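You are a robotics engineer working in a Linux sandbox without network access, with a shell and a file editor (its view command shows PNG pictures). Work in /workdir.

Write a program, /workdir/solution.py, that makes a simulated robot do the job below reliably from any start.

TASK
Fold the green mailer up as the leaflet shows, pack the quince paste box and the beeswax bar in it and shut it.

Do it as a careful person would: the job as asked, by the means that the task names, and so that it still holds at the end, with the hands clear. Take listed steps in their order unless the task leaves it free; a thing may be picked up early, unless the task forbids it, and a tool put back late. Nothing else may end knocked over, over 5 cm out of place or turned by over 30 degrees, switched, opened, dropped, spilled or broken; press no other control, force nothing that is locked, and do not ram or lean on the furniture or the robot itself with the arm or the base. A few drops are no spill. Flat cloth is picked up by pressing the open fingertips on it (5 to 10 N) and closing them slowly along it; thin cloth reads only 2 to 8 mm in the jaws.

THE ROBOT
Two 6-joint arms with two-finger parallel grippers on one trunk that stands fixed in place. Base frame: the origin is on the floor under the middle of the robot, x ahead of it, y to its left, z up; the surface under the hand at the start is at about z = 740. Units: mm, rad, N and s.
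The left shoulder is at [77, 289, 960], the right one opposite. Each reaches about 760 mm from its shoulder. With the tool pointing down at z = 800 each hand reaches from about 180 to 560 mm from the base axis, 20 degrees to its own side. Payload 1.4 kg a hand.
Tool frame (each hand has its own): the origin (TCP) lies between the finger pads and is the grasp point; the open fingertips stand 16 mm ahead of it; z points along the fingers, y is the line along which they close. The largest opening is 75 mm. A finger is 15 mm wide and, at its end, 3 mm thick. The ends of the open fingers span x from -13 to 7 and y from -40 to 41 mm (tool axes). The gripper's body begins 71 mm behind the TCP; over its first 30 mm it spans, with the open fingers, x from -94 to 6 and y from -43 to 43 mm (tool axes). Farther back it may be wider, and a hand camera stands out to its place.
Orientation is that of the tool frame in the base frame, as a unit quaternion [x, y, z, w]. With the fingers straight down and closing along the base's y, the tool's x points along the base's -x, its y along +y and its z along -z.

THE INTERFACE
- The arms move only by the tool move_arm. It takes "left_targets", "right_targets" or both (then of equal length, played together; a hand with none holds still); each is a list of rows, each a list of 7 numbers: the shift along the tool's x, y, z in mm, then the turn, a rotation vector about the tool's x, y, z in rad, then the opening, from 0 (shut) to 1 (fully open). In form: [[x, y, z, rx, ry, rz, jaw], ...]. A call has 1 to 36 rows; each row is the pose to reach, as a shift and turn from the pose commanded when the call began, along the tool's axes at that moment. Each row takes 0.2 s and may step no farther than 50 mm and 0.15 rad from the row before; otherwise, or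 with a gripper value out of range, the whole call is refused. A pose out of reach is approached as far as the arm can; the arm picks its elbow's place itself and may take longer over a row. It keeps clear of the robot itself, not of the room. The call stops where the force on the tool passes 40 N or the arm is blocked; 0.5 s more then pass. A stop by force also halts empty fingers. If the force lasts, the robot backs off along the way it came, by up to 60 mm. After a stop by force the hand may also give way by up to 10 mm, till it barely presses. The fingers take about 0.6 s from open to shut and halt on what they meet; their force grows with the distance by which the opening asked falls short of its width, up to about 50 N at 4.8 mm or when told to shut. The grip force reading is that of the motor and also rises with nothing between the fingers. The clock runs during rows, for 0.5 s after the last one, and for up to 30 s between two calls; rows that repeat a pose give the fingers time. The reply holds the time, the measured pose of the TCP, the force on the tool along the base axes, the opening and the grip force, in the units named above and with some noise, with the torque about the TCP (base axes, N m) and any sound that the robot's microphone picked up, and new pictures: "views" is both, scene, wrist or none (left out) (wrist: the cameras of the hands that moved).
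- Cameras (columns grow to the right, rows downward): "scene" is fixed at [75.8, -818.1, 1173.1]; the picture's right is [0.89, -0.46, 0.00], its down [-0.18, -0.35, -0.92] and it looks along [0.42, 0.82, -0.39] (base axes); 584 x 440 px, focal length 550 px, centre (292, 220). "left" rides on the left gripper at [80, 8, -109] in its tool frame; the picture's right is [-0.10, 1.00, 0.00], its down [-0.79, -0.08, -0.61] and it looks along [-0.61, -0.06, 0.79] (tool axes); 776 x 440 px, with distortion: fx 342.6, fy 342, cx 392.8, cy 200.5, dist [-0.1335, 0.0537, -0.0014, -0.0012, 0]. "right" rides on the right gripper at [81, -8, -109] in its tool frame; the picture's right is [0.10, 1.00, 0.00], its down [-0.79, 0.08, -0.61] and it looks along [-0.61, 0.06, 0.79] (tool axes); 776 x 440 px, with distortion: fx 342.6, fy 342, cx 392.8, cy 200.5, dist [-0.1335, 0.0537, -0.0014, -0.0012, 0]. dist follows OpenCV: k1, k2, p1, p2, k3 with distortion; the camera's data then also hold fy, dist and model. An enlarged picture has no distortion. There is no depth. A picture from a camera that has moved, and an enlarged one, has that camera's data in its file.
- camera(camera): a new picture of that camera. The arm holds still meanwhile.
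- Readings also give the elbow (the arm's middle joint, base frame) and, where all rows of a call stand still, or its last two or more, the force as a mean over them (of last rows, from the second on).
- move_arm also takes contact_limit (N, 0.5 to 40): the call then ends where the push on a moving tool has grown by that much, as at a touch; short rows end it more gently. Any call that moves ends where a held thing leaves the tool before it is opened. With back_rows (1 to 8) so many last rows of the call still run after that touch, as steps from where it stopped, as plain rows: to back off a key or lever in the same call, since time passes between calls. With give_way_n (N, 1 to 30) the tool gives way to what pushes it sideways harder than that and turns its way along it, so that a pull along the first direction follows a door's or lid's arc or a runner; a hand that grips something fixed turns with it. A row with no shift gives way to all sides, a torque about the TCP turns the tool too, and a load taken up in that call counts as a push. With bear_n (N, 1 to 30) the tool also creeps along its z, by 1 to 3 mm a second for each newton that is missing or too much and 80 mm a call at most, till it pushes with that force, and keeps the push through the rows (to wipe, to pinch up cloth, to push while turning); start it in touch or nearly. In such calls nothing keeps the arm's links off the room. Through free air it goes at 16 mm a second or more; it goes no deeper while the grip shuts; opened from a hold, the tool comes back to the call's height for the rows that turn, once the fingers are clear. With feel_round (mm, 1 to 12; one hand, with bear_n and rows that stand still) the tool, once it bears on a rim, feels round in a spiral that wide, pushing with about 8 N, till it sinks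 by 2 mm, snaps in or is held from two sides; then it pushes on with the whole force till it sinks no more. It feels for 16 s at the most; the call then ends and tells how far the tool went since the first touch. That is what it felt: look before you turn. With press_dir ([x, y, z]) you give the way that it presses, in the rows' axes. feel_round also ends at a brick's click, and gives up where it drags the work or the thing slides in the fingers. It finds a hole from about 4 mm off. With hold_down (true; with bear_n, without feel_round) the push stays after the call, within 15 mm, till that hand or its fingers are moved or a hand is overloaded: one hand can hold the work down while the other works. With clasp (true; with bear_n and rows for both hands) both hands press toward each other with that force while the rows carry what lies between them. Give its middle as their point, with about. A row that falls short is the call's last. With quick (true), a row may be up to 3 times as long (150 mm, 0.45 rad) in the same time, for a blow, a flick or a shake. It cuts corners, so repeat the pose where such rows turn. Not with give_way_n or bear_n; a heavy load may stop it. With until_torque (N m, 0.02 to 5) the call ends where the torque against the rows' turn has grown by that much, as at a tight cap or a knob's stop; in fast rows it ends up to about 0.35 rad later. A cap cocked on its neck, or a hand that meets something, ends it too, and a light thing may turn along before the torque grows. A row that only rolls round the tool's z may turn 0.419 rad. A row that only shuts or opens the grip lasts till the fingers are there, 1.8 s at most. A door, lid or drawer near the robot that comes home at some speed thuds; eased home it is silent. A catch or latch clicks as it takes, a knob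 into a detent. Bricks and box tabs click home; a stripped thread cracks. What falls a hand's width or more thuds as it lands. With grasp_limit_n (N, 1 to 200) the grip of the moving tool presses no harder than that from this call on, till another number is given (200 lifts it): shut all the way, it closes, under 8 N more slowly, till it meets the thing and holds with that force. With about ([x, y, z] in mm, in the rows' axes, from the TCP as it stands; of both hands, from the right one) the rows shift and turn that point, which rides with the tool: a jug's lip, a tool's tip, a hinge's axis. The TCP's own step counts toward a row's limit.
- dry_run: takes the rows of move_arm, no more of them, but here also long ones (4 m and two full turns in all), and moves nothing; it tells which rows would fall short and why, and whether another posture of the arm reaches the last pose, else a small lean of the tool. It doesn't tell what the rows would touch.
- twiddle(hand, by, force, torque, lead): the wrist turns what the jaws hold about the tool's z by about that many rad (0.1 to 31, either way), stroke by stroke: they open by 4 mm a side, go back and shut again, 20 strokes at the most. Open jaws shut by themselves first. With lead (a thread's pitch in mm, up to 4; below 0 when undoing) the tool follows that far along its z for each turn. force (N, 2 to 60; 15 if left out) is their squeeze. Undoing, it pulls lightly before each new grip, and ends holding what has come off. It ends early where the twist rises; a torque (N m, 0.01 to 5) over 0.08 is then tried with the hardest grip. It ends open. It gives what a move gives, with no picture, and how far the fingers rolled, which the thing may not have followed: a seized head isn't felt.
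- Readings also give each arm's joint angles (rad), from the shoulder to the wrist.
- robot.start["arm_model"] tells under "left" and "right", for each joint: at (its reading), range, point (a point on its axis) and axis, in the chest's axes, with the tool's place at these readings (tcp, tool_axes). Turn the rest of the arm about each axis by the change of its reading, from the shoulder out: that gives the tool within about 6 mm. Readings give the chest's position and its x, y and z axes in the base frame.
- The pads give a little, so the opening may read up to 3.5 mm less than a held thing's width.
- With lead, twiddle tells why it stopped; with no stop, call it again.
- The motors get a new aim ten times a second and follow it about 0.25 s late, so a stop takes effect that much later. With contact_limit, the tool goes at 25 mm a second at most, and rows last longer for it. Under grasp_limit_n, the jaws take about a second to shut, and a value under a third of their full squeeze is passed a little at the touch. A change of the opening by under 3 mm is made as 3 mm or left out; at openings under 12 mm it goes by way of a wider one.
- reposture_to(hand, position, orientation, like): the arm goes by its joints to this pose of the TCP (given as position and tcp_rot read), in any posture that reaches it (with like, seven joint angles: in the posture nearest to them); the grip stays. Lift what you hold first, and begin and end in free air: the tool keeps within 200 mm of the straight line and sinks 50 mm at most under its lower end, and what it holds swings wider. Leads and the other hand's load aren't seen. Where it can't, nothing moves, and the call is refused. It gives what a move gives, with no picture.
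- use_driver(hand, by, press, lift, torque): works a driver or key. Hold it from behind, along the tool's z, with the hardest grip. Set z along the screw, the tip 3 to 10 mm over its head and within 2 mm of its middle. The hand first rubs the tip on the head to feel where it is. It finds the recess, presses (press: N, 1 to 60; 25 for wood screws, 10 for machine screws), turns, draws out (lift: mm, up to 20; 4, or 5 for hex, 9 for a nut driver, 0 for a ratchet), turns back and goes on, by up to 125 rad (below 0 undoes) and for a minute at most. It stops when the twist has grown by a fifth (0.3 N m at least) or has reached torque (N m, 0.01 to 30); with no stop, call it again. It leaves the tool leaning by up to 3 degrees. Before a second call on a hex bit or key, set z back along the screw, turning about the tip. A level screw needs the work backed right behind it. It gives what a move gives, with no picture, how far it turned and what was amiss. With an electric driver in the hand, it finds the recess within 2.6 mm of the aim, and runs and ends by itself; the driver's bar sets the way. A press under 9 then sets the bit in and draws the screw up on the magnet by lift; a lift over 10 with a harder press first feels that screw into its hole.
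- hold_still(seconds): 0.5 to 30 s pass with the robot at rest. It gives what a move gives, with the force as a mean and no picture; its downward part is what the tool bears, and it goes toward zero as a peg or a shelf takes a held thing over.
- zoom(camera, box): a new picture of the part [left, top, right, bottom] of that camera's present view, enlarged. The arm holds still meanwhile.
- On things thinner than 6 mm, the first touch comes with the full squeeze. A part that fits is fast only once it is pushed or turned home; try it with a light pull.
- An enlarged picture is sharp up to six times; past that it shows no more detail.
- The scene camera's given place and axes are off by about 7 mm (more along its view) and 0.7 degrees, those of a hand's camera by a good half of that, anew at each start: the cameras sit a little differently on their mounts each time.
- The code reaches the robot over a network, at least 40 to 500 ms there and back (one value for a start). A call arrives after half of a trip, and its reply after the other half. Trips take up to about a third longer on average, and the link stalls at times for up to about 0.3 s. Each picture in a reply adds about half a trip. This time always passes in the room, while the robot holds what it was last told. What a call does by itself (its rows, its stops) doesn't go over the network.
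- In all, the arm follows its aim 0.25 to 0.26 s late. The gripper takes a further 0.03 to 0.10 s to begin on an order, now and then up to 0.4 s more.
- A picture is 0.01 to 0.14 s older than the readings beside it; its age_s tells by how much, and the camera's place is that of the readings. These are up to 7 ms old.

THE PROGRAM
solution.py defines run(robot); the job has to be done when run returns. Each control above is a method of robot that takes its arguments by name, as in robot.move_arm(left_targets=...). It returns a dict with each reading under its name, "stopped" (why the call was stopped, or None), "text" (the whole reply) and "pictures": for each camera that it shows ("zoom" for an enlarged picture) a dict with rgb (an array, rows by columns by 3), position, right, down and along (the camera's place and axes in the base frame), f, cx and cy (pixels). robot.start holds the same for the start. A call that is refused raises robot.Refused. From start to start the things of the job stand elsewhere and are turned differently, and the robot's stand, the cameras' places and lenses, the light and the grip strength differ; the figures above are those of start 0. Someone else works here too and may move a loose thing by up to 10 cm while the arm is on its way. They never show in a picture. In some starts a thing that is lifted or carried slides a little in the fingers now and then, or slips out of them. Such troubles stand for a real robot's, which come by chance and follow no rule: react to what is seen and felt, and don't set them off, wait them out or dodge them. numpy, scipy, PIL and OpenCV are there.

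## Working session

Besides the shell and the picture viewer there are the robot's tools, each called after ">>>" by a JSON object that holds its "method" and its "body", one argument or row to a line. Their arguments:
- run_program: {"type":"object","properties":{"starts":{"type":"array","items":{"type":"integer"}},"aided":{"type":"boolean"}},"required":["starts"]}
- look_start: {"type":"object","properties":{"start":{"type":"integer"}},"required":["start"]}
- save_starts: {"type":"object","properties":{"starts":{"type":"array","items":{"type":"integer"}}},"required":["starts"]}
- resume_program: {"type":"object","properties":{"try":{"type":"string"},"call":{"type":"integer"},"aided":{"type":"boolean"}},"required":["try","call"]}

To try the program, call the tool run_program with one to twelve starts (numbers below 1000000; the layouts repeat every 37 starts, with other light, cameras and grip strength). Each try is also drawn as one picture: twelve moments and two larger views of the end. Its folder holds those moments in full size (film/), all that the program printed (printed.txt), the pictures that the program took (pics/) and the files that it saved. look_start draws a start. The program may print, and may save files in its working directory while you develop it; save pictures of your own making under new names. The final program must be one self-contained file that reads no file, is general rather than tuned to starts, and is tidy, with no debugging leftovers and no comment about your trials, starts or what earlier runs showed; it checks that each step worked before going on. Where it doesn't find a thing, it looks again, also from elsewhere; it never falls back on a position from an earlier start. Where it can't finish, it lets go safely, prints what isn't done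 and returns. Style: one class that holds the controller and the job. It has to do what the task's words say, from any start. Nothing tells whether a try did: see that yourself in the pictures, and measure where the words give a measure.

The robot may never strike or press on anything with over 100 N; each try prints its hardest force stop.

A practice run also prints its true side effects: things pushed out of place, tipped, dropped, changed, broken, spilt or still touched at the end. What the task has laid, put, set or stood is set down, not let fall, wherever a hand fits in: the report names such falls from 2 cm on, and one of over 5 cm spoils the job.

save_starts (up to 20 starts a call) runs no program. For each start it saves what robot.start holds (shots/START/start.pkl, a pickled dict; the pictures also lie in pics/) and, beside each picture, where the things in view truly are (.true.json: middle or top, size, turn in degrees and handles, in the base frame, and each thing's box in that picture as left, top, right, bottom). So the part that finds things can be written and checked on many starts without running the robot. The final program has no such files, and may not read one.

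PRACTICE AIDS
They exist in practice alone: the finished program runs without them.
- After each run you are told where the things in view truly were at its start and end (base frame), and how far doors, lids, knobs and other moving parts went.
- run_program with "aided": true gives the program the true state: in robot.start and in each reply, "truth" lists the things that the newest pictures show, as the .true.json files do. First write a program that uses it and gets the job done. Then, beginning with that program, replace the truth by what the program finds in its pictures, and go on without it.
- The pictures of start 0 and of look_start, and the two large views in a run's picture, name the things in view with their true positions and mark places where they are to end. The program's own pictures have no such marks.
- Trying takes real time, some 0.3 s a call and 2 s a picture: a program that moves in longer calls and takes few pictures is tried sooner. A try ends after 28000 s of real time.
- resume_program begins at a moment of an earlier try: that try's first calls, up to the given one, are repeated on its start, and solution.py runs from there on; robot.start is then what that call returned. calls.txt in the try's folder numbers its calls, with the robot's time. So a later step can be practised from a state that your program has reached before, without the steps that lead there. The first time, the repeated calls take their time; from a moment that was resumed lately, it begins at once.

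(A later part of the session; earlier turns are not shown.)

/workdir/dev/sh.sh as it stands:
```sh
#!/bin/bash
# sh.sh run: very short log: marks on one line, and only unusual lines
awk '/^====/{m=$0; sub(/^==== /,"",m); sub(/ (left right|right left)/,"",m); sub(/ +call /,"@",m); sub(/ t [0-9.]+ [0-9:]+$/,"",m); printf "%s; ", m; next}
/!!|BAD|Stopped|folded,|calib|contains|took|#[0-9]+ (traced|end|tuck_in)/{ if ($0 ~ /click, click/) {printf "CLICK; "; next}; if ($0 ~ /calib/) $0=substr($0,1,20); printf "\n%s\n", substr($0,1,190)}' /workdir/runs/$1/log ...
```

```bash
cd /workdir; for s in 0 1 6 8; do echo "--- $s"; dev/sh.sh 073_start$s | grep -v "^ *#\|took\|contains" | sed -E 's/@[0-9]+//g; s/(prepare|park [a-z ]*|lay_out|fold_ears|steady [-0-9 ]*|fold_ear [-0-9 ]*|fold_sides|fold_side [-0-9 ]*|crease_rim [-0-9 ]*|pack_goods|pack [a-z ]*[-0-9]*|fold_wings) ?; //g; s/ \(1 is at the shoulder\)//' | cut -c1-200 | grep -v '^$' | tr '\n' '|'; echo; done
```

```text
--- 0
calib [0.73,0.77] {|drag; |  !! travel spread_out 1 {'left': (4,8),'right': (4,1)}|fold_front; |fold_back; |  !! 110 153.8 ['the right forearm leant on something,up to 12 N']|  !! 111 154.6 ['the right forearm leant on something,up to 13 N']|face_robot; swing_home; stand_up -1 -1; stand_up -1 1; raise_side -1; roll_side -1; |CLICK; raise_side 1; roll_side 1; |CLICK; swing_home; |carry_in left quince paste box -30; |carry_in right beeswax bar 30; |crease_tuck; bend_tuck; fold_wing -1 19; |fold_wing 1 19; |shut; tuck_in 0; |The mailer is folded,packed and shut.|
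--- 1
calib [0.59,0.89] {|drag; |  !! travel spread_out 1 {'left': (4,1),'right': (3,11)}|drag; |  !! travel spread_out 1 {'left': (3,1),'right': (3,7)}|drag; |  !! travel spread_out 1 {'left': (1,0),'right': (2,10)}|drag; |  !! travel spread_out 1 {'left': (2,1),'right': (2,7)}|drag; |  !! travel spread_out 1 {'left': (2,1),'right': (2,8)}|calib [0.7,0.81] {'|fold_front; |fold_back; |  !! 163 224.1 ['the right forearm leant on something,up to 7 N']|  !! 164 224.9 ['the right forearm leant on something,up to 15 N']|  !! 165 225.7 ['the right forearm leant on something,up to 14 N']|face_robot; swing_home; stand_up -1 -1; stand_up -1 1; raise_side -1; roll_side -1; |CLICK; raise_side 1; roll_side 1; |CLICK; swing_home; |  look28 l+r [0.47,0.46] [440,8,-87] err [1,-1,0] lid=-4(-2) |   ** BAD|carry_in left quince paste box -30; |carry_in left quince paste box -30; |carry_in left quince paste box -30; |carry_in left quince paste box -30; |carry_in left quince paste box -30; |carry_in left quince paste box -30; |carry_in left quince paste box -30; |carry_in right beeswax bar 30; |crease_tuck; bend_tuck; fold_wing -1 19; |fold_wing 1 19; |shut; tuck_in 0; |  !! 739 1005.8 ['stopped in row 2 (left hand): the held thing left the tool; the commanded pose is now the measured one']|The mailer is folded,packed and shut.|
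--- 6
calib [0.36,0.88] {|drag; |  !! travel spread_out 1 {'left': (2,0),'right': (2,8)}|drag; drag; |  !! 62 102.2 ['stopped in row 4 (left hand): FORCE 40 N |  !! travel spread_out 1 {'left': (1,0),'right': (2,8)}|calib [0.66,0.78] {|fold_front; |fold_back; |  !! 143 220.0 ['the right forearm leant on something,up to 6 N']|  !! 144 220.9 ['the right forearm leant on something,up to 17 N']|  !! 145 221.9 ['the right forearm leant on something,up to 17 N']|  !! 146 222.9 ['the right forearm leant on something,up to 5 N']|face_robot; swing_home; stand_up -1 -1; stand_up -1 1; raise_side -1; roll_side -1; |CLICK; raise_side 1; roll_side 1; |CLICK; swing_home; |carry_in left quince paste box -30; |carry_in right beeswax bar 30; |crease_tuck; bend_tuck; fold_wing -1 19; |fold_wing 1 19; |swing_home; shut; tuck_in 0; |The mailer is folded,packed and shut.|
--- 8
calib [0.85,0.85] {|drag; |  !! travel spread_out 1 {'left': (2,0),'right': (1,8)}|drag; fold_front; |fold_back; |  !! 118 170.6 ['the left forearm leant on something,up to 9 N']|  !! 119 171.4 ['the left forearm leant on something,up to 18 N']|  !! 120 172.1 ['the left forearm leant on something,up to 16 N']|  !! 121 172.9 ['the left forearm leant on something,up to 6 N']|face_robot; swing_home; stand_up -1 -1; stand_up -1 1; raise_side -1; roll_side -1; |CLICK; raise_side 1; |  !! 308 451.3 ['stopped in row 3 (left hand): FORCE 40 N |roll_side 1; |  !! 357 511.2 ['stopped in row 5 (left hand): FORCE 40 N |CLICK; |carry_in left quince paste box -30; |carry_in right beeswax bar 30; |crease_tuck; bend_tuck; bend_tuck; |  !! 485 684.0 ['right hand out of reach: row 7 (row 7: joint 4 at its end; short by 6.0 mm and 0.0 rad)']|swing_home; fold_wing -1 19; |fold_wing 1 19; |shut; tuck_in 0; |The mailer is folded,packed and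 shut.|
```

```bash
cd /workdir; grep -E "seat|took|contains" runs/073_start1/log.txt | head -60; wc -l job.py
```

```text
  took quince paste box left [376.7 353.6 740. ] truth [ 374.4  351.3 -130.7] 47.7
  took beeswax bar right [ 551.2 -195.6  740. ] truth [ 551.7 -194.9  105.3] 41.5
  took quince paste box left [430.7 460.7 740. ] truth [431.2 458.2 179.8] 47.7
  seat [  4.2 -17.9 -32.8] [-0.3  7.4  1.7] 1
  contains False [-219.9   -3.5    9. ] 0 177.0
  took quince paste box left [410.8 222.3 740. ] truth [408.6 222.9 177.8] 47.7
  seat [  0.6 -17.6 -28.3] [0.  5.3 1.5] 1
  contains False [-221.5   -5.1    9. ] 0 178.0
  took quince paste box left [408.8 223.7 740. ] truth [406.6 224.9 178.8] 47.7
  seat [  1.  -17.9 -25.6] [-0.5  4.1  3.3] 0
  contains False [-219.2   -6.5    9. ] 0 178.0
  took quince paste box left [408.7 221.8 740. ] truth [406.6 223.9 177.8] 47.7
  seat [  2.6 -16.9 -25.1] [-0.4  5.7  2.5] 1
  contains False [-220.1   -6.1    9. ] 0 178.0
  took quince paste box left [410.4 223.1 740. ] truth [408.6 223.9 178.8] 47.7
  seat [  1.  -17.9 -26.8] [0.9 4.3 2.5] 1
  contains False [-220.7   -1.9    9. ] 0 178.0
  took quince paste box left [410.9 221.8 740. ] truth [410.6 223.9 177.8] 47.7
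  seat [  3.1 -17.9 -25.8] [0.1 6.7 3.4] 1
  contains False [-221.2   -6.4    9. ] 0 178.0
  took quince paste box left [408.8 223.  740. ] truth [405.6 223.9 178.8] 47.7
  seat [  3.8 -14.7 -24.8] [-0.6  5.4  2.4] 1
  seat [ 6.7 -1.2  0.3] [-1.4  4.9  3.9] 0
  contains True [-32.6   2.9  12. ] 0 178.0
  took beeswax bar right [ 434.8 -460.4  740. ] truth [ 426.4 -455.9   -0.2] 41.9
  seat [ 7.5 -2.9  1.2] [-1.3  2.9  1.3] 1
  seat [ 6.9 -2.6  1.1] [1.1 6.4 3.1] 1
  contains True [31.   0.5 12. ] 0 -1.0
1480 job.py
```

```bash
cd /workdir; sed -n 1,420p job.py
```

```text
"""Folds a one-piece card mailer with two arms, packs two goods in it and shuts it.

Lengths are in mm and angles in degrees. The mailer's frame lies under the middle of its base, with u along the
front wall and v toward the lid; s is the sign of u at one of its sides. A pose is (position, rotation, opening)."""
import cv2
import numpy as np
from scipy import ndimage
from scipy.spatial.transform import Rotation

HANDS = ("left", "right")
SIDE = {"left": 1, "right": -1}
X, Y, Z = np.eye(3)
TABLE = 740.0
CARD = 3.0
OPEN = 75.0
PACKING_TILT = 27.0
STIFFNESS = 4.0  # N/mm, of an arm along z
SAG = np.array([0, 2.0, 2.6, 8.6, 8.6, 0]) / 1000  # of each joint, per mm of lever
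FLAW_SPREAD = np.array([1, 1.5, 2, 2.5, 2.5, 2.5, 0.6, 0.6, 4, 4, 4])
MOUNT_SPREAD = np.array([3.5, 3.5, 3.5, 0.35, 0.35, 0.35])

# The gripper's shape in the tool frame.
FINGER = np.array([(5.8, 14.9, -28.8), (5.8, 6.7, -6.8), (5.8, 2.9, 16.2), (4.3, 0, 17.2), (-7.5, 0, 14.2),
                   (-17.7, 0, 2.2), (-37, 0, -27.8), (-47.7, 0, -42.8)])
FINGER_ROOT = np.array([(7, 0, -62), (7, 31, -62), (-70, 0, -62), (-70, 31, -62)])
BODY = np.array([(x, y, z) for x, wide, z in ((-94, 50, -62), (-3, 50, -62), (-94, 50, -100), (-30, 50, -100),
                                              (-74, 30, -230), (-14, 30, -230)) for y in (wide, -wide)], float)

# Each good's length, width and height; its range of hue; its range of hue and least saturation where light pales it.
GOODS = {"quince paste box": (85.0, 48.0, 19.0, (13, 26), (10, 31, 0.53)),
         "beeswax bar": (78.0, 42.0, 18.0, (33, 54), (43, 66, 0.22))}
CORNERS = np.array([(a, b, c) for a in (0.5, -0.5) for b in (0.5, -0.5) for c in (0.5, -0.5)])

# One half of the flat mailer's outline, and one of the four slots in its base.
HALF = [(0, -124), (95, -124), (125, -119.5), (149.5, -106), (149.5, -60), (164, -60), (164, -56), (232, -53.5),
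        (232, 53.5), (164, 56), (164, 60), (149.5, 60), (149.5, 106), (125, 119.5), (87, 125), (109, 134),
        (128.5, 150.5), (142, 174.5), (142, 212.5), (87, 231.5), (87, 238.5), (82.5, 238.5), (82.5, 279),
        (77, 291.5), (64.5, 297), (0, 297)]
OUTLINE = np.array(HALF + [(-u, v) for u, v in HALF[-2:0:-1]], float)
SLOT = [(89.2, 18.5), (89.2, 43), (93.8, 43), (93.8, 18.5)]
EARS = {1: "back ear", -1: "front ear"}


# ---------------------------------------------------------------- geometry

def unit(vector):
    return np.asarray(vector, float) / np.linalg.norm(vector)


def sin(degrees):
    return np.sin(np.radians(degrees))


def cos(degrees):
    return np.cos(np.radians(degrees))


def tan(degrees):
    return np.tan(np.radians(degrees))


def wrap(degrees):
    return (degrees + 180) % 360 - 180


def spin(axis, degrees):
    return cv2.Rodrigues(np.radians(degrees) * np.asarray(axis, float))[0]


def frame(z, x):
    z = unit(z)
    x = unit(x - z * (x @ z))
    return np.column_stack([x, np.cross(z, x), z])


def tilted(ahead, tilt):
    """A tool that points down, its tips leading along `ahead` by the tilt and its camera behind them."""
    return frame(-Z + ahead * tan(tilt), -ahead)


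def leaning(toward, lean, tilt):
    """A tool whose pads face along `toward`, its tips leading that way by `lean` and away from the robot by `tilt`."""
    across = np.cross(toward, Z)
    return spin(across, lean) @ tilted(across * np.sign(across[0]), tilt)


def tip_at(point, tool, jaw=0.0, facing=None):
    """The pose that puts the middle of the fingertips, or the tip of the pad that faces that way, on the point."""
    aside = 0 if facing is None else -np.sign(tool[:, 1] @ facing) * jaw / 2
    return np.asarray(point, float) - tool @ (0, aside, 16), tool, jaw


def along_line(corners, spacing):
    """Points along a line of corners, with the line's direction at each."""
    found = []
    for a, b in zip(corners, corners[1:]):
        count = int(np.linalg.norm(b - a) // spacing)
        found += [(a + (b - a) * (i + 0.5) / count, unit(b - a)) for i in range(count)]
    return found


# ---------------------------------------------------------------- the arms

def linkage(hand, position, rotation):
    """The arm at this tool pose: a point on each joint's axis, the axes, and how far (rad) it stays from its limits."""
    z = rotation[:, 2]
    foot = np.array([60, 300 * SIDE[hand], 960.0])
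    wrist = position - 166.7 * z - 43.8 * rotation[:, 0]
    out = unit((wrist - foot) * (1, 1, 0))
    across = np.array([-out[1], out[0], 0])
    pitch = np.arctan2(z @ out, z[2]) % (2 * np.pi)
    link = out * np.sin(pitch) + Z * np.cos(pitch)
    axis = out * np.cos(pitch) - Z * np.sin(pitch)
    yaw = np.arctan2(z @ across, link @ z)
    roll = np.arctan2(-axis @ rotation[:, 1], axis @ rotation[:, 0])
    shoulder, knuckle = foot + 20 * out, wrist - 74 * link
    r, h = (knuckle - shoulder) @ out, (knuckle - shoulder)[2]
    stretch = (r * r + h * h - 264 ** 2 - 252.2 ** 2) / (2 * 264 * 252.2)
    bend = np.arccos(np.clip(stretch, -1, 1))
    lift = np.arctan2(r, h) - np.arctan2(252.2 * np.sin(bend), 264 + 252.2 * np.cos(bend))
    elbow = shoulder + 264 * (out * np.sin(lift) + Z * np.cos(lift))
    margin = min(bend - 0.2 - max(0, stretch - 1), 1.536 - abs(pitch - lift - bend - 0.24),
                 1.536 - abs(yaw), 2.059 - abs(roll))
    points = np.array([foot, shoulder, elbow, knuckle, wrist, wrist])
    return points, np.array([Z, across, across, across, axis, z]), margin


def slack(hand, position, rotation):
    """How far the arm stays from its limits and from the trunk at this pose; below 0 where it cannot get there."""
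    camera, body = position + rotation @ (87, 0, -119), position + rotation @ (-40, 0, -82)
    trunk = min(max(camera[0] - 195, camera[2] - 885), max(body[0] - 235, body[2] - 900)) / 100
    return min(linkage(hand, position, rotation)[2], trunk)


def arm_error(hand, position, rotation, flaws):
    """The turn and the shift from the tool's pose as read to its true pose.

    The flaws are six joint offsets, two tilts of the arm's foot and that foot's shift; the joints also sag."""
    points, axes, _ = linkage(hand, position, rotation)
    sag = SAG * (np.cross(points[4] + 45 * rotation[:, 2] - points, -Z) * axes).sum(1)
    turns = np.vstack([axes, X, Y]) * np.radians(flaws[:8] + np.r_[sag, 0, 0])[:, None]
    shift = np.cross(turns, position - points[[0, 1, 2, 3, 4, 5, 0, 0]]).sum(0) + flaws[8:]
    return cv2.Rodrigues(turns.sum(0))[0], shift


# ---------------------------------------------------------------- the mailer

def mailer_net():
    """The panels as they lie flat: name -> (parent, point on the crease, way out from the crease, corners)."""
    def mirrored(*half):
        return [*half, *((-u, v) for u, v in half[::-1])]

    panels = {"base": (None, None, None, mirrored((98.2, -59), (98.2, 59))),
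              "front": ("base", (0, -59), -Y, mirrored((95, -59), (95, -124))),
              "back": ("base", (0, 59), Y, mirrored((95, 59), (95, 124))),
              "lid": ("back", (0, 124), Y, mirrored((87, 124), (87, 238.5))),
              "tuck": ("lid", (0, 238.5), Y, mirrored((82.5, 238.5), (82.5, 279), (77, 291.5), (64.5, 297)))}
    ear = [(95, 62), (149.5, 62), (149.5, 106), (125, 119.5), (95, 122)]
    for s in (1, -1):
        for name, parent, corners in (
                ("front ear", "front", [(u, -v) for u, v in ear]),
                ("back ear", "back", ear),
                ("wing", "lid", [(87, 125), (109, 134), (128.5, 150.5), (142, 174.5), (142, 212.5), (87, 231.5)]),
                ("outer", "base", [(98.2, -60), (163.3, -60), (163.3, 60), (98.2, 60)]),
                ("rim", ("outer", s), [(163.3, -56), (170.2, -56), (170.2, 56), (163.3, 56)]),
                ("inner", ("rim", s), [(170.2, -55), (232, -53.5), (232, 53.5), (170.2, 55)])):
            panels[name, s] = (parent, (s * corners[0][0], 0), s * X, [(s * u, v) for u, v in corners])
    return panels


NET = mailer_net()
CREASES = [(name, parent, np.array([*at, CARD / 2]), np.cross(way, Z))
           for name, (parent, at, way, _) in NET.items() if parent]


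def panel_borders():
    """Points along the flat panels' borders: panel numbers, points, outward normals, is a cut edge, is in a slot."""
    def on_crease(point, normal):
        return any(abs((point[:2] - at) @ way[:2]) < 0.5 and abs(normal @ way) > 0.99
                   and np.dot(corners, way[1::-1]).min() < point[:2] @ way[1::-1] < np.dot(corners, way[1::-1]).max()
                   for parent, at, way, corners in NET.values() if parent)

    loops = [(0, [(u * a, v * b) for u, v in SLOT], -1) for a in (1, -1) for b in (1, -1)]
    loops += [(number, corners, 1) for number, (*_, corners) in enumerate(NET.values())]
    found = []
    for number, corners, sense in loops:
        corners = np.array([(*corner, 0) for corner in corners + corners[:1]], float)
        for point, direction in along_line(corners, 4.5):
            normal = np.cross(direction, Z)
            normal *= sense * np.sign(normal @ (point - corners.mean(0)))
            found.append((number, point, normal, not on_crease(point, normal), sense < 0))
    return tuple(map(np.array, zip(*found)))


PANEL, BORDER, OUTWARD, CUT, IN_SLOT = panel_borders()


def folded(place, angles):
    """Rotations and offsets of all panels in the base frame, for a mailer at (x, y, yaw) with these crease angles."""
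    frames = {"base": (spin(Z, place[2]), np.array([*place[:2], TABLE]))}
    for name, parent, hinge, axis in CREASES:
        turn = spin(axis, angles.get(name, 0))
        rotation, offset = frames[parent]
        frames[name] = rotation @ turn, offset + rotation @ (hinge - turn @ hinge)
    return tuple(map(np.array, zip(*frames.values())))


def carried(frames, numbers, points):
    """Points given in the frames of these numbers, in the base frame."""
    return np.einsum("nij,nj->ni", frames[0][numbers], points) + frames[1][numbers]


def first_hit(panels, eye, points):
    """How far toward each point (1: at the point) the line of sight meets card; infinite where it meets none."""
    nearest = np.full(len(points), np.inf)
    for rotation, offset, (*_, corners) in zip(*panels, NET.values()):
        origin, rays = (eye - offset) @ rotation, (points - eye) @ rotation
        t = (CARD * (origin[2] > CARD / 2) - origin[2]) / rays[:, 2]
        edges = np.roll(corners, -1, 0) - corners
        off = (origin + rays * t[:, None])[:, None, :2] - corners
        sides = edges[:, 0] * off[..., 1] - edges[:, 1] * off[..., 0]
        inside = (t > 0) & ((sides >= 0).all(1) | (sides <= 0).all(1))
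        nearest[inside] = np.minimum(nearest, t)[inside]
    return nearest


# ---------------------------------------------------------------- pictures

def sight(picture):
    """A view: the picture, its camera's axes (right, down and along as columns), and what is green or wood in it."""
    axes = Rotation.from_matrix(np.column_stack([picture[k] for k in ("right", "down", "along")])).as_matrix()
    red, green, blue = cv2.split(cv2.GaussianBlur(np.ascontiguousarray(picture["rgb"]).astype("f"), (0, 0), 0.7))
    excess = green - 0.75 * red - 0.25 * blue
    return dict(picture, axes=axes, position=np.array(picture["position"], float), excess=excess,
                green=np.clip((excess / (green + 8) - 0.08) / 0.14, 0, 1), wood=(red > 1.15 * blue + 5) & (excess < 0))


def corrected(view, mount, flaws=None):
    """The view of a hand's camera, put where that camera truly is."""
    position, axes = view["position"], view["axes"]
    if flaws is not None:
        turn, shift = arm_error(view["hand"], *view["tool"], flaws)
        position, axes = view["tool"][0] + shift + turn @ (position - view["tool"][0]), turn @ axes
    return dict(view, position=position + axes @ mount[:3], axes=axes @ spin(mount[3:], 1))


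def project(view, points):
    """The pixels of base-frame points; NaN for points far outside the lens' field."""
    d = (points - view["position"]) @ view["axes"]
    x, y = d[..., 0] / d[..., 2], d[..., 1] / d[..., 2]
    r2 = x * x + y * y
    k1, k2, p1, p2, _ = view.get("dist", np.zeros(5))
    scale = np.where((d[..., 2] > 10) & (r2 < 6), 1 + k1 * r2 + k2 * r2 * r2, np.nan)
    x, y = x * scale + 2 * p1 * x * y + p2 * (r2 + 2 * x * x), y * scale + p1 * (r2 + 2 * y * y) + 2 * p2 * x * y
    return np.stack([view["cx"] + view["f"] * x, view["cy"] + view.get("fy", view["f"]) * y], -1)


def cast(view, pixels, height):
    """Where the pixels' lines of sight meet the level that far over the table."""
    lens = np.array([[view["f"], 0, view["cx"]], [0, view.get("fy", view["f"]), view["cy"]], [0, 0, 1]])
    rays = cv2.undistortPoints(np.float32(pixels), lens, view.get("dist")).reshape(-1, 2)
    rays = np.insert(rays, 2, 1, axis=1) @ view["axes"].T
    drop = TABLE + height - view["position"][2]
    return np.float32(view["position"][:2] + rays[:, :2] * drop / np.minimum(rays[:, 2:], -0.01))


def sample(image, pixels):
    flat = np.nan_to_num(pixels, nan=-9).reshape(-1, 2)
    return ndimage.map_coordinates(image, flat.T[::-1], float, order=1, cval=np.nan).reshape(pixels.shape[:-1])


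def fill_hull(image, pixels):
    pixels = pixels[np.isfinite(pixels[:, 0])]
    if len(pixels):
        cv2.fillConvexPoly(image, cv2.convexHull(np.int32(pixels * 8)), 1, shift=3)


def normals_at(view, points, directions):
    """The picture's normals of edges that run these ways, each to the edge's left."""
    tangent = project(view, points + directions) - project(view, points)
    return tangent[:, ::-1] * (1, -1) / np.linalg.norm(tangent, axis=1)[:, None]


def mailer_outline(view, panels):
    """The border points where green should end in this view: against the background, a slot or a brown cut edge."""
    rotation, eye = panels[0][PANEL], view["position"]
    above = ((eye - panels[1][PANEL]) * rotation[:, :, 2]).sum(1) > CARD / 2
    flat = BORDER + Z * CARD * above[:, None]
    points = carried(panels, PANEL, flat)
    out = np.einsum("nij,nj->ni", rotation, OUTWARD)
    along = np.cross(out, rotation[:, :, 2]) * np.where(above, 1, -1)[:, None]
    aside = np.cross(along, points - eye)
    aside /= np.linalg.norm(aside, axis=1)[:, None]
    clear = np.isinf(first_hit(panels, eye, points + 2 * aside)) & np.isinf(first_hit(panels, eye, points + 6 * aside))
    brown = IN_SLOT | CUT & (((eye - points) * out).sum(1) > 0.4 * np.linalg.norm(eye - points, axis=1))
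    seen = (first_hit(panels, eye, points - 2 * out) > 0.995) & ((aside * out).sum(1) > 0.1)
    normal = normals_at(view, points, along)
    keep = (clear | brown) & seen & np.isfinite(sample(view["green"], project(view, points)) + normal[:, 0])
    return PANEL[keep], flat[keep], normal[keep]


def finger_outline(view, tool):
    """Points on the open fingers' outline, where green should end when they hang over the mailer."""
    found = [found for s in (1, -1) for found in along_line((FINGER + Y * OPEN / 2)[::s] * (1, s, 1), 2.0)]
    points, directions = map(np.array, zip(*found))
    numbers = np.zeros(len(points), int)
    return numbers, points, normals_at(view, carried(tool, numbers, points), directions @ tool[0][0].T)


def match(view, pixels, normals, reach):
    """Along each normal, the offset of the nearest clear step from green to something else; NaN where there is none."""
    steps = np.arange(-reach - 4, reach + 4.1)
    line = pixels[:, None] + normals[:, None] * steps[:, None]
    green, excess = sample(view["green"], line), sample(view["excess"], line)
    drop = np.nan_to_num((green[:, :-8] + green[:, 2:-6]) / 2 - np.minimum(green[:, 5:-3], green[:, 6:-2]))
    slope = np.nan_to_num(excess[:, 3:-5] - excess[:, 5:-3])
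    steps = steps[4:-4]
    best = (drop + 0.1 * slope / (1 + slope.max(1, initial=0)[:, None]) - 0.3 * np.abs(steps) / reach).argmax(1)
    weight = np.maximum(slope, 1e-3) ** 2 * (np.abs(steps - steps[best][:, None]) < 3)
    return np.where(drop[np.arange(len(best)), best] > 0.45, (weight * steps).sum(1) / weight.sum(1), np.nan)


def fit_edges(model, outline, spread, reaches):
    """Robust Gauss-Newton on edges. `model` turns parameters, 0 give or take `spread`, into views and frames.

    Gives the parameters and, for each view, which of its outline points lie on an edge."""
    x = np.zeros(len(spread))
    for reach in reaches:
        views, frames = model(x)
        picks = [outline(view, frames) for view in views]

        def pixels(x):
            views, frames = model(x)
            return [project(view, carried(frames, *pick[:2])) for view, pick in zip(views, picks)]

        here, normals = pixels(x), np.concatenate([pick[2] for pick in picks])
        matches = [match(view, at, pick[2], reach) for view, at, pick in zip(views, here, picks)]
        slopes = np.column_stack([((np.concatenate(pixels(x + d / 100)) - np.concatenate(here)) * normals).sum(1) * 100
                                  for d in np.diag(spread)])
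        usable = np.isfinite(np.concatenate(matches) + slopes.sum(1))
        slopes, offsets = slopes[usable], np.concatenate(matches)[usable]
        step = np.zeros(len(x))
        for scale in (reach, reach / 2, reach / 4, reach / 4):
            weighted = slopes.T / (1 + ((offsets - slopes @ step) / scale) ** 2) / max(2.5, reach / 2) ** 2
            step = np.linalg.solve(weighted @ slopes + np.eye(len(x)), weighted @ offsets - x / spread)
        x = x + step * spread
    return x, [np.abs(offsets) < 2.5 for offsets in matches]


def share(found):
    """The part of an outline that lies on edges; a short outline counts for less."""
    return found.sum() / max(len(found), 70)


def coverage(views, panels):
    """How well the mailer's silhouette covers what is green in these views and leaves out the rest."""
    points, total = carried(panels, PANEL, BORDER + Z * CARD / 2), 0
    for view in views:
        shape = np.zeros(view["votes"].shape, "u1")
        for pixels in np.split((project(view, points) - 1.5) / 4, np.flatnonzero(np.diff(PANEL)) + 1):
            fill_hull(shape, pixels)
        total += view["votes"][shape > 0].sum()
    return total


def fit_mailer(views, place, angles, free, doubted, stray):
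    """Fit the place, good to about `stray`, and the free creases: by the silhouette first, then by the edges.

    A doubted crease is tried through its whole swing. Gives the share of the outline found, the place and the angles."""
    def panels(x):
        return folded(x[:3], {**angles, **dict(zip(free, x[3:]))})

    def score(x):
        return coverage(views, panels(x)) - 14 * np.minimum(np.abs(x - start) / spread, 3).sum()

    rough = start = np.r_[place, [angles.get(name, 0) for name in free]]
    spread = np.r_[stray, stray, stray / 4, [9.0] * len(free)]
    for sweep, steps in enumerate(((0.5, 1, 1.7), (0.3, 0.8, 1.5), (0.15, 0.4, 0.9), (0.1, 0.3))):
        for name, way in zip([None] * 3 + free * (sweep > 0), np.diag(spread)):
            tried = np.r_[0, steps, np.negative(steps)]
            if name in doubted and sweep < 3:
                tried = np.r_[tried, np.arange(-4, 18) - rough @ way / (way @ way)]
            rough = max(rough + tried[:, None] * way, key=score)
    x, found = fit_edges(lambda x: (views, panels(rough + x)), mailer_outline,
                         np.r_[10, 10, 4, spread[3:]], (30, 20, 12, 6, 4, 4))
    return share(np.concatenate(found)), (rough + x)[:3], dict(zip(free, (rough + x)[3:]))


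def search_blank(views):
    """The place (x, y, yaw) where the flat mailer best covers what is green and leaves out what is wood."""
    cell, half = 6.0, 48
    xs, ys = np.arange(-100, 950, cell), np.arange(-650, 650, cell)
    ground = np.stack([*np.meshgrid(xs, ys, indexing="ij"), np.full((len(xs), len(ys)), TABLE + CARD)], -1)
    green, wood = (sum(np.nan_to_num(sample(view[k].astype("f"), project(view, ground))) for view in views)
                   for k in ("green", "wood"))
    green, wood = (np.float32(votes / (green + wood + 0.3)) for votes in (green, wood))
    best = (-np.inf,)
    for yaw in range(0, 360, 4):
        turn = spin(Z, yaw)[:2, :2]
        shape = np.zeros((2 * half + 1,) * 2, "f")
        cv2.fillPoly(shape, [np.int32(np.round((OUTLINE - (0, 70)) @ turn.T / cell + half)[:, ::-1])], 1)
        ring = cv2.dilate(shape, np.ones((7, 7))) - shape
        score = cv2.matchTemplate(green - wood, shape, cv2.TM_CCORR) - cv2.matchTemplate(green, ring, cv2.TM_CCORR)
        i, j = np.unravel_index(score.argmax(), score.shape)
        best = max(best, (score[i, j], *(np.array([xs[i + half], ys[j + half]]) - turn @ (0, 70)), wrap(yaw)))
    return np.array(best[1:])


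def patches(view, name):
    """The pixels of each patch that has a good's colour, and each pixel's vote for or against that good."""
    (low, high), (pale_low, pale_high, pale_rich) = GOODS[name][3:]
    blurred = cv2.GaussianBlur(np.float32(view["rgb"]) / 255, (0, 0), 0.7)
    hue, rich, light = cv2.split(cv2.cvtColor(blurred, cv2.COLOR_RGB2HSV))
    own = ndimage.binary_opening((hue > low) & (hue < high) & (rich > 0.57) & (light > 0.1), np.ones((2, 2)))
    pale = (hue > pale_low) & (hue < pale_high) & (rich > pale_rich) & (light > 0.6)
    label, other = (rich < 0.2) & (light > 0.65), view["wood"] | (view["green"] > 0.5)
    votes = np.float32(np.select([pale, np.isnan(view["green"]), label, other], [1, 0, 0.6, -0.8]))
    count, groups = cv2.connectedComponents(cv2.dilate(np.uint8(own), np.ones((9, 9))))
    found = [pixels for group in range(1, count) if len(pixels := np.argwhere(own & (groups == group))[:, ::-1]) >= 40]
    for pixels in found:
```

```bash
cd /workdir; sed -n 420,820p job.py
```

```text
    for pixels in found:
        fill_hull(votes, pixels)
    return found, votes


def fit_good(view, name, votes, place, starts, spread):
    """Climb from these starts to where a good's silhouette gathers most votes; `place` gives its middle and axes.

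    Gives the parameters, the silhouette's outline, and its votes as a share of its area."""
    def outline(x):
        middle, axes = place(x)
        return cv2.convexHull(np.float32(np.nan_to_num(project(view, middle + (CORNERS * GOODS[name][:3]) @ axes.T))))[:, 0]

    def score(x):
        pixels = outline(x)
        left, top, right, bottom = np.int32(np.maximum(np.r_[pixels.min(0), pixels.max(0) + 1], 0))
        part = votes[top:bottom, left:right]
        shape = np.zeros(np.maximum(part.shape, 1), "u1")
        fill_hull(shape, pixels - (left, top))
        return (part * shape).sum()

    ways = (np.array(list(np.ndindex(3, 3, 3))) - 1) * spread
    for step in (1, 1, 0.6, 0.35, 0.2, 0.2, 0.12, 0.07, 0.04):
        starts = sorted((max(x + ways * step, key=score) for x in starts), key=score)[-int(1 + 3 * step):]
    best = starts[-1]
    return best, outline(best), score(best) / max(cv2.contourArea(outline(best)), 1500)


def spot_good(views, name):
    """The clearest sighting of a good that lies on the table: (clearness up to 1, middle, yaw), or None."""
    def place(x):
        return np.array([*x[:2], TABLE + GOODS[name][2] / 2]), spin(Z, x[2])

    found = []
    for view in views:
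        groups, votes = patches(view, name)
        for pixels in groups:
            middle = cast(view, pixels.mean(0), GOODS[name][2] / 2)[0]
            if 150 < middle[0] < 780 and abs(middle[1]) < 640:
                starts = [np.r_[middle, yaw] for yaw in range(0, 180, 45)]
                x, outline, clear = fit_good(view, name, votes, place, starts, (18, 18, 18))
                within = np.mean([cv2.pointPolygonTest(outline, pixel, True) > -3 for pixel in pixels[::7].tolist()])
                if clear * within ** 3 > 0.2:
                    found.append((clear * within ** 3, np.array([*x[:2], TABLE]), x[2]))
    return max(found, key=lambda good: good[0], default=None)


class Packer:
    """The controller and the job. A step that cannot be done raises RuntimeError."""

    def __init__(self, robot):
        self.robot = robot
        self.state = robot.start
        self.flaws = {hand: np.zeros(len(FLAW_SPREAD)) for hand in HANDS}
        self.mount = {hand: np.zeros(len(MOUNT_SPREAD)) for hand in HANDS}
        self.aim = {hand: self.pose(hand) for hand in HANDS}
        self.jaw = {hand: min(OPEN, self.state[hand + "_opening"]) for hand in HANDS}
        self.pressing = {}
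        self.anchor = {}
        self.clicks = 0
        self.place = self.home = self.centre = self.axes = self.U = self.V = None
        self.angles = {}
        self.loose = ("front", "back", "lid")
        self.parked = {}

    # ------------------------------------------------------------ moving

    def reading(self, hand):
        return (np.array(self.state[hand + "_position"], float),
                Rotation.from_quat(self.state[hand + "_tcp_rot"]).as_matrix())

    def pose(self, hand):
        """Where the tool truly is."""
        position, rotation = self.reading(hand)
        turn, shift = arm_error(hand, position, rotation, self.flaws[hand])
        return position + shift, turn @ rotation

    def as_read(self, hand, position, rotation):
        """What the arm reads when its tool truly is at this pose."""
        read = position, rotation
        for _ in range(2):
            turn, shift = arm_error(hand, *read, self.flaws[hand])
            read = position - shift, turn.T @ rotation
        return read

    def tip(self, hand, facing=None, aimed=False):
        position, rotation = self.aim[hand] if aimed else self.pose(hand)
        return position - tip_at(np.zeros(3), rotation, self.jaw[hand], facing)[0]

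    def opening(self, hand):
        return self.state[hand + "_opening"]

    def sync(self, *hands):
        """Count further moves from where these hands are."""
        for hand in hands:
            self.aim[hand] = self.pose(hand)

    def cut_up(self, ways, step):
        """Each hand's way as poses that are at most a step and a small turn apart; None keeps a value."""
        poses = {hand: [(*self.aim[hand], self.jaw[hand])] for hand in ways}
        for i in range(max(map(len, ways.values()))):
            legs, count = {}, 1
            for hand, way in ways.items():
                start, given = poses[hand][-1], (*way[min(i, len(way) - 1)], None, None)
                position, rotation, jaw = (old if new is None else new for old, new in zip(start, given))
                by, twist = position - start[0], Rotation.from_matrix(start[1].T @ rotation).as_rotvec(degrees=True)
                count = max(count, int(np.ceil(max(np.linalg.norm(by) / step, np.linalg.norm(twist) / 7.7))))
                legs[hand] = start, by, twist, jaw
            for hand, (start, by, twist, jaw) in legs.items():
                poses[hand] += [(start[0] + by * t, start[1] @ spin(twist, t), jaw)
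                                for t in np.arange(1, count + 1) / count]
        return {hand: way[1:] for hand, way in poses.items()}

    def play(self, poses, press, options):
        """One call of move_arm; tells whether it ran to its end."""
        for hand, way in poses.items():
            origin, axes = self.as_read(hand, *self.aim[hand])
            rows = []
            for position, rotation, jaw in way:
                position, rotation = self.as_read(hand, position, rotation)
                turn = Rotation.from_matrix(axes.T @ rotation).as_rotvec()
                rows.append(np.r_[(position - origin) @ axes, turn, np.clip(jaw / OPEN, 0, 1)].tolist())
            options[hand + "_targets"] = rows
            if "bear_n" in options:
                options["press_dir"] = (press @ axes).tolist()
        try:
            self.state = self.robot.move_arm(views="none", **options)
        except self.robot.Refused:
            return False
        self.clicks += self.state["text"].count("click")
        for hand, way in poses.items():
            self.aim[hand], self.jaw[hand] = way[-1][:2], way[-1][2]
            self.pressing.pop(hand, None)
        if self.state["stopped"] or "out of reach" in self.state["text"]:
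            self.sync(*poses)
            for hand in list(self.pressing) if self.state["stopped"] else ():
                self.sync(hand)
                self.lean_on(hand, *self.pressing[hand])
            return False
        for hand in poses if "bear_n" in options else ():
            crept = (self.aim[hand][0] - self.pose(hand)[0])[2] + options["bear_n"] / STIFFNESS
            self.aim[hand] = (self.aim[hand][0] - press * crept / press[2], self.aim[hand][1])
        return True

    def move(self, ways, step=40.0, press=-Z, **options):
        """Lead one or both hands through poses; with bear_n they press along `press` meanwhile."""
        poses = self.cut_up(ways, step)
        return all(self.play({hand: way[first:first + 36] for hand, way in poses.items()}, press, options)
                   for first in range(0, max(map(len, poses.values())), 36))

    def shift(self, hand, by, **options):
        return self.move({hand: [(self.aim[hand][0] + by,)]}, **options)

    def stay(self, hands, rows, **options):
        return self.move({hand: [(None,)] * rows for hand in hands}, **options)

    def wait(self, seconds):
        self.state = self.robot.hold_still(seconds=seconds)

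    def eased(self, hand, position, rotation, jaw):
        """The pose, turned as little as it takes to keep the arm's joints off their limits."""
        def margin(rotation):
            return linkage(hand, *self.as_read(hand, position, rotation))[2]

        for _ in range(14):
            if margin(rotation) > 0.09:
                break
            rotation = max((spin(axis, by) @ rotation for axis in (X, Y, Z) for by in (2, -2)), key=margin)
        return position, rotation, jaw

    def travel(self, goals, height):
        """Up to this height over the table, across and down to each hand's pose; higher if that is cut short."""
        for extra in (0, 30, 60):
            ways = {}
            for hand, (position, rotation, jaw) in goals.items():
                up, over = (np.r_[at[:2], max(at[2], TABLE + height + extra)] for at in (self.aim[hand][0], position))
                ways[hand] = [(up,), (over, rotation, jaw), (position,), (position,), (position,)]
            self.move({hand: [self.eased(hand, *pose) for pose in way] for hand, way in self.cut_up(ways, 45).items()}, 46)
            self.sync(*goals)
            if all(np.linalg.norm(self.aim[hand][0] - goal[0]) < 35 for hand, goal in goals.items()):
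                break

    def rest(self, *hands, height=140.0):
        self.travel({hand: (np.array([340, 330 * SIDE[hand], 900.0]), tilted(X, 10), OPEN) for hand in hands}, height)

    def withdraw(self, hand, by):
        self.sync(hand)
        self.shift(hand, -self.aim[hand][1][:, 2] * by, step=20)

    def release(self, hand, jaw, by):
        """Take the strain out of a gripping hand, open it this far and draw it back."""
        self.move({hand: [(self.pose(hand)[0], None, jaw)] * 3}, grasp_limit_n=200)
        self.withdraw(hand, by)

    def unload(self, *hands, rise=50.0):
        """Take the sideways strain out of pressing hands, then lift them."""
        self.move({hand: [(np.r_[self.pose(hand)[0][:2], self.aim[hand][0][2]],), (self.pose(hand)[0] + Z * rise,)]
                   for hand in hands})
        self.sync(*hands)

    def land(self, hand, point, tool, jaw=0.0, facing=None, force=4.0, height=60.0):
        """Set a fingertip down on a point, by touch."""
        self.travel({hand: tip_at(point + Z * 30, tool, jaw, facing)}, height)
        self.move({hand: [tip_at(point + Z * 5, tool, jaw, facing)]})
        self.stay([hand], 5, bear_n=force)

    def lean_on(self, hand, force, way=None):
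        """Press in stages, by default partly along the fingers, and leave the hand pressing."""
        way = unit(self.aim[hand][1][:, 2] - Z) if way is None else way
        self.pressing.pop(hand, None)
        for attempt in range(3):
            if all(self.stay([hand], 3, press=way, bear_n=part * force, hold_down=True) for part in (0.5, 0.85, 1)):
                self.pressing[hand] = force, way
                break
        self.anchor[hand] = self.tip(hand)

    def trace(self, hand, path, holder=None, facing=None, limit=40.0, step=20.0):
        """Lead a fingertip through (point, tool, opening), making up for its arm's give and for the holder's drift."""
        for point, tool, jaw in path:
            lag = 1.1 * (self.tip(hand, facing, aimed=True) - self.tip(hand, facing))
            lag *= min(1, limit / max(np.linalg.norm(lag), 1))
            drift = (self.tip(holder) - self.anchor[holder]) * (1, 1, 0) if holder else 0
            self.move({hand: [tip_at(point + drift + lag, tool, jaw, facing)]}, step=step)

    # ------------------------------------------------------------ looking

    def put(self, place):
        """Take this (x, y, yaw) as the mailer's place."""
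        self.place = np.array([*place[:2], wrap(place[2])])
        self.centre, self.axes = np.array([*place[:2], TABLE]), spin(Z, place[2])
        self.U, self.V = self.axes[:, 0], self.axes[:, 1]
        self.anchor = {hand: self.tip(hand) for hand in HANDS}

    def follow(self, holder):
        """Move the mailer's place by as much as it has dragged the hand that holds it."""
        self.put(self.place + (self.tip(holder) - self.anchor[holder]) * (1, 1, 0))

    def spot(self, u, v, z=0.0):
        return self.centre + self.axes @ (u, v, z)

    def local(self, point):
        return (point - self.centre) @ self.axes

    def height_of(self, panel, u, v):
        """How high over the table a point of the flat mailer now is."""
        return carried(folded(self.place, self.angles), [list(NET).index(panel)], [(u, v, 0)])[0, 2] - TABLE

    def at_home(self, leeway=1.0):
        """Whether the mailer lies where both hands can work on it."""
        off = self.place - self.home
        return np.linalg.norm(off[:2]) < 18 * leeway and abs(wrap(off[2])) < 6 * leeway

    def snap(self, hand):
        """A new view from a hand's camera, with both hands' readings."""
        return dict(sight(self.robot.camera(camera=hand)["pictures"][hand]), hand=hand, tool=self.reading(hand),
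                    grippers=[(h, self.reading(h), self.opening(h)) for h in HANDS])

    def true_view(self, view):
        return corrected(view, self.mount[view["hand"]], self.flaws[view["hand"]])

    def masked(self, view):
        """The view with the grippers blanked out, and with coarse votes for and against the mailer."""
        true, hidden = self.true_view(view), np.zeros(view["green"].shape, "u1")
        for hand, (position, rotation), jaw in view["grippers"]:
            turn, shift = arm_error(hand, position, rotation, self.flaws[hand])
            for s in (1, -1):
                finger = (np.vstack([FINGER[::-1], FINGER_ROOT]) + Y * jaw / 2) * (1, s, 1)
                for part in (finger[:7], np.vstack([finger[:2], finger[6:]]), BODY):
                    fill_hull(hidden, project(true, position + shift + part @ (turn @ rotation).T))
        green = np.where(cv2.dilate(hidden, np.ones((7, 7))), np.nan, view["green"])
        votes = np.float32(np.nan_to_num(1.3 * green - 0.3 - 0.7 * view["wood"]))
        return dict(view, green=green, votes=cv2.resize(votes, None, fx=0.25, fy=0.25, interpolation=cv2.INTER_AREA))

    def view(self, hand):
        return self.true_view(self.masked(self.snap(hand)))

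    def spread_out(self, x, y, apart, height, lean, tilt):
        """Hold both hands, open, at either side of a point."""
        self.travel({hand: tip_at((x, y + apart * SIDE[hand], TABLE + height), leaning(-Y * SIDE[hand], lean, tilt), OPEN)
                     for hand in HANDS}, 110)
        self.stay(HANDS, 1)

    def recognise(self, views, *doubted):
        """Update the mailer's place and creases from these views; tells whether it was recognised."""
        free = list(dict.fromkeys([name for name in self.loose if name in self.angles] + list(doubted)))
        fit = fit_mailer(views, self.place, self.angles, free, doubted, 12)
        if fit[0] < 0.7:
            wide = fit_mailer(views, self.place, self.angles, free, doubted, 55)
            fit = wide if wide[0] > fit[0] + 0.08 else fit
        if fit[0] > 0.5:
            self.put(fit[1])
            self.angles.update(fit[2])
        return fit[0] > 0.5

    def look(self, hands, *doubted):
        """Recognise the mailer from where these hands are, or else with the first of them drawn back for a moment."""
        views = [self.view(hand) for hand in hands]
        if self.recognise(views, *doubted):
            return True
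        position, rotation = self.aim[hands[0]]
        self.move({hands[0]: [(position - rotation[:, 2] * 60,)] * 3})
        farther = self.view(hands[0])
        self.move({hands[0]: [(position,)] * 2})
        return self.recognise([farther] + views[1:], *doubted)

    def survey(self, *doubted):
        """Recognise the mailer with both hands clear of it; gives the views."""
        for nearer, apart, height, lean, tilt in ((75, 240, 150, 22, 0), (95, 200, 190, 12, -5), (50, 320, 120, 40, 0)):
            self.spread_out(max(self.centre[0] - nearer, 320), self.centre[1] / 2, apart, height, lean, tilt)
            views = [self.view(hand) for hand in HANDS]
            if self.recognise(views, *doubted):
                return views
        raise RuntimeError("the mailer cannot be made out")

    def fit_arms(self, shots):
        """Fit the cameras' mounts to the fingers, then both arms' flaws to the flat mailer; gives the two worst shares."""
        fingers = []
        for hand in HANDS:
            own = [view for view in shots if view["hand"] == hand]
            view = dict(own[0], **{k: np.max([shot[k] for shot in own], 0) for k in ("green", "excess")})
            tool = view["tool"][1][None], view["tool"][0][None]
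            self.mount[hand], found = fit_edges(lambda x: ([corrected(view, x)], tool), finger_outline,
                                                MOUNT_SPREAD, (30, 20, 10, 5, 4, 4))
            fingers.append(share(found[0]))
        self.flaws = {hand: np.zeros(len(FLAW_SPREAD)) for hand in HANDS}
        start = search_blank([self.true_view(view) for view in shots])
        views = [self.masked(view) for view in shots]

        def model(x):
            flaws = dict(zip(HANDS, x[3:].reshape(2, -1)))
            return [corrected(v, self.mount[v["hand"]], flaws[v["hand"]]) for v in views], folded(start + x[:3], {})

        x, found = fit_edges(model, mailer_outline, np.r_[20, 20, 6, FLAW_SPREAD, FLAW_SPREAD], (50, 40, 25, 15, 8, 4, 4))
        self.flaws = dict(zip(HANDS, x[3:].reshape(2, -1)))
        self.put(start + x[:3])
        self.sync(*HANDS)
        return min(fingers), min((share(own) for own in found if len(own) > 70), default=0)

    def calibrate(self):
        """Find the flat mailer, and use it as a target to measure how far the cameras and arms are off their readings.

        Gives the views, and whether the mailer lay well enough under both hands."""
        for attempt in range(3):
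            self.spread_out(315, 0, 140, 200, 0, -12)
            shots = [self.snap(hand) for hand in HANDS]
            self.put(search_blank(shots))
            middle = np.clip(self.spot(0, 60)[1], -100, 100)
            for x, *posture in ((400, 115, 125, 8, 8), (400, 130, 105, 48, 12), (425, 105, 135, 15, 26)):
                self.spread_out(x, middle, *posture)
                shots += [self.snap(hand) for hand in HANDS]
            fingers, mailer = self.fit_arms(shots)
            if mailer > 0.45:
                return [self.true_view(view) for view in shots], fingers > 0.65 and mailer > 0.6
        raise RuntimeError("the flat mailer cannot be made out")

    # ------------------------------------------------------------ the goods

    def find_good(self, name, views=()):
        """A good's place and yaw: from these views, else from new ones along the table, else from the scene camera."""
        seen = spot_good(views, name)
        for x, apart, tilt in ((320, 330, -12), (380, 450, 0), (335, 220, 0), (300, 420, -20)):
            if not seen:
                self.spread_out(x, 0, apart, 190, 0, tilt)
                seen = spot_good([self.view(hand) for hand in HANDS], name)
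        seen = seen or spot_good([sight(self.robot.camera(camera="scene")["pictures"]["scene"])], name)
        if not seen:
            raise RuntimeError(f"the {name} is nowhere to be seen")
        return seen[1:]

    @staticmethod
    def easiest_grip(hand, point, yaw, tilts):
        """The easiest grip across a good: its ease, the fingertips' place, the tool and the way the tool heads."""
        grips = []
        for ahead in (spin(Z, yaw)[:, 0], -spin(Z, yaw)[:, 0]):
            for tilt in tilts:
                for lean in (0, 7, -7):
                    tool = spin(ahead, lean) @ tilted(ahead, tilt)
                    grip = point + Z * (4 + 7 * sin(abs(tilt)) + 24 * sin(abs(lean))) - ahead * tilt / 4.5
                    room = min(slack(hand, tip_at(grip + Z * z, tool)[0], tool) for z in (0, 45))
                    grips.append((min(room, 0.3) - abs(lean) / 50 - abs(tilt - 15) / 500, grip, tool, ahead))
        return max(grips, key=lambda grip: grip[0])

    def draw(self, hand, point, name, way):
        """Press on a good that cannot be gripped where it lies, and slide it this way."""
        self.land(hand, point + Z * (GOODS[name][2] + 4), tilted(-way, 36), height=100)
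        self.shift(hand, way * 150, step=15, bear_n=5)
        self.unload(hand)

    def holds(self, hand, name):
        return abs(self.opening(hand) - GOODS[name][1] - 1) < 7

    def take(self, name, point, yaw, tilts):
        """Grip a good across its width and lift it a little; gives the hand, and the good's middle and heading before."""
        for attempt in range(8):
            hand = HANDS[int(point[1] < 0)]
            ease, grip, tool, ahead = self.easiest_grip(hand, point, yaw, tilts)
            seen = None
            if self.angles and abs(point[1] - self.centre[1]) < 180:
                self.draw(hand, point, name, Y * np.sign(point[1] - self.centre[1]))
            elif ease < -0.12:
                self.draw(hand, point, name, unit(((60, 300 * SIDE[hand], 0) - point) * (1, 1, 0)))
```

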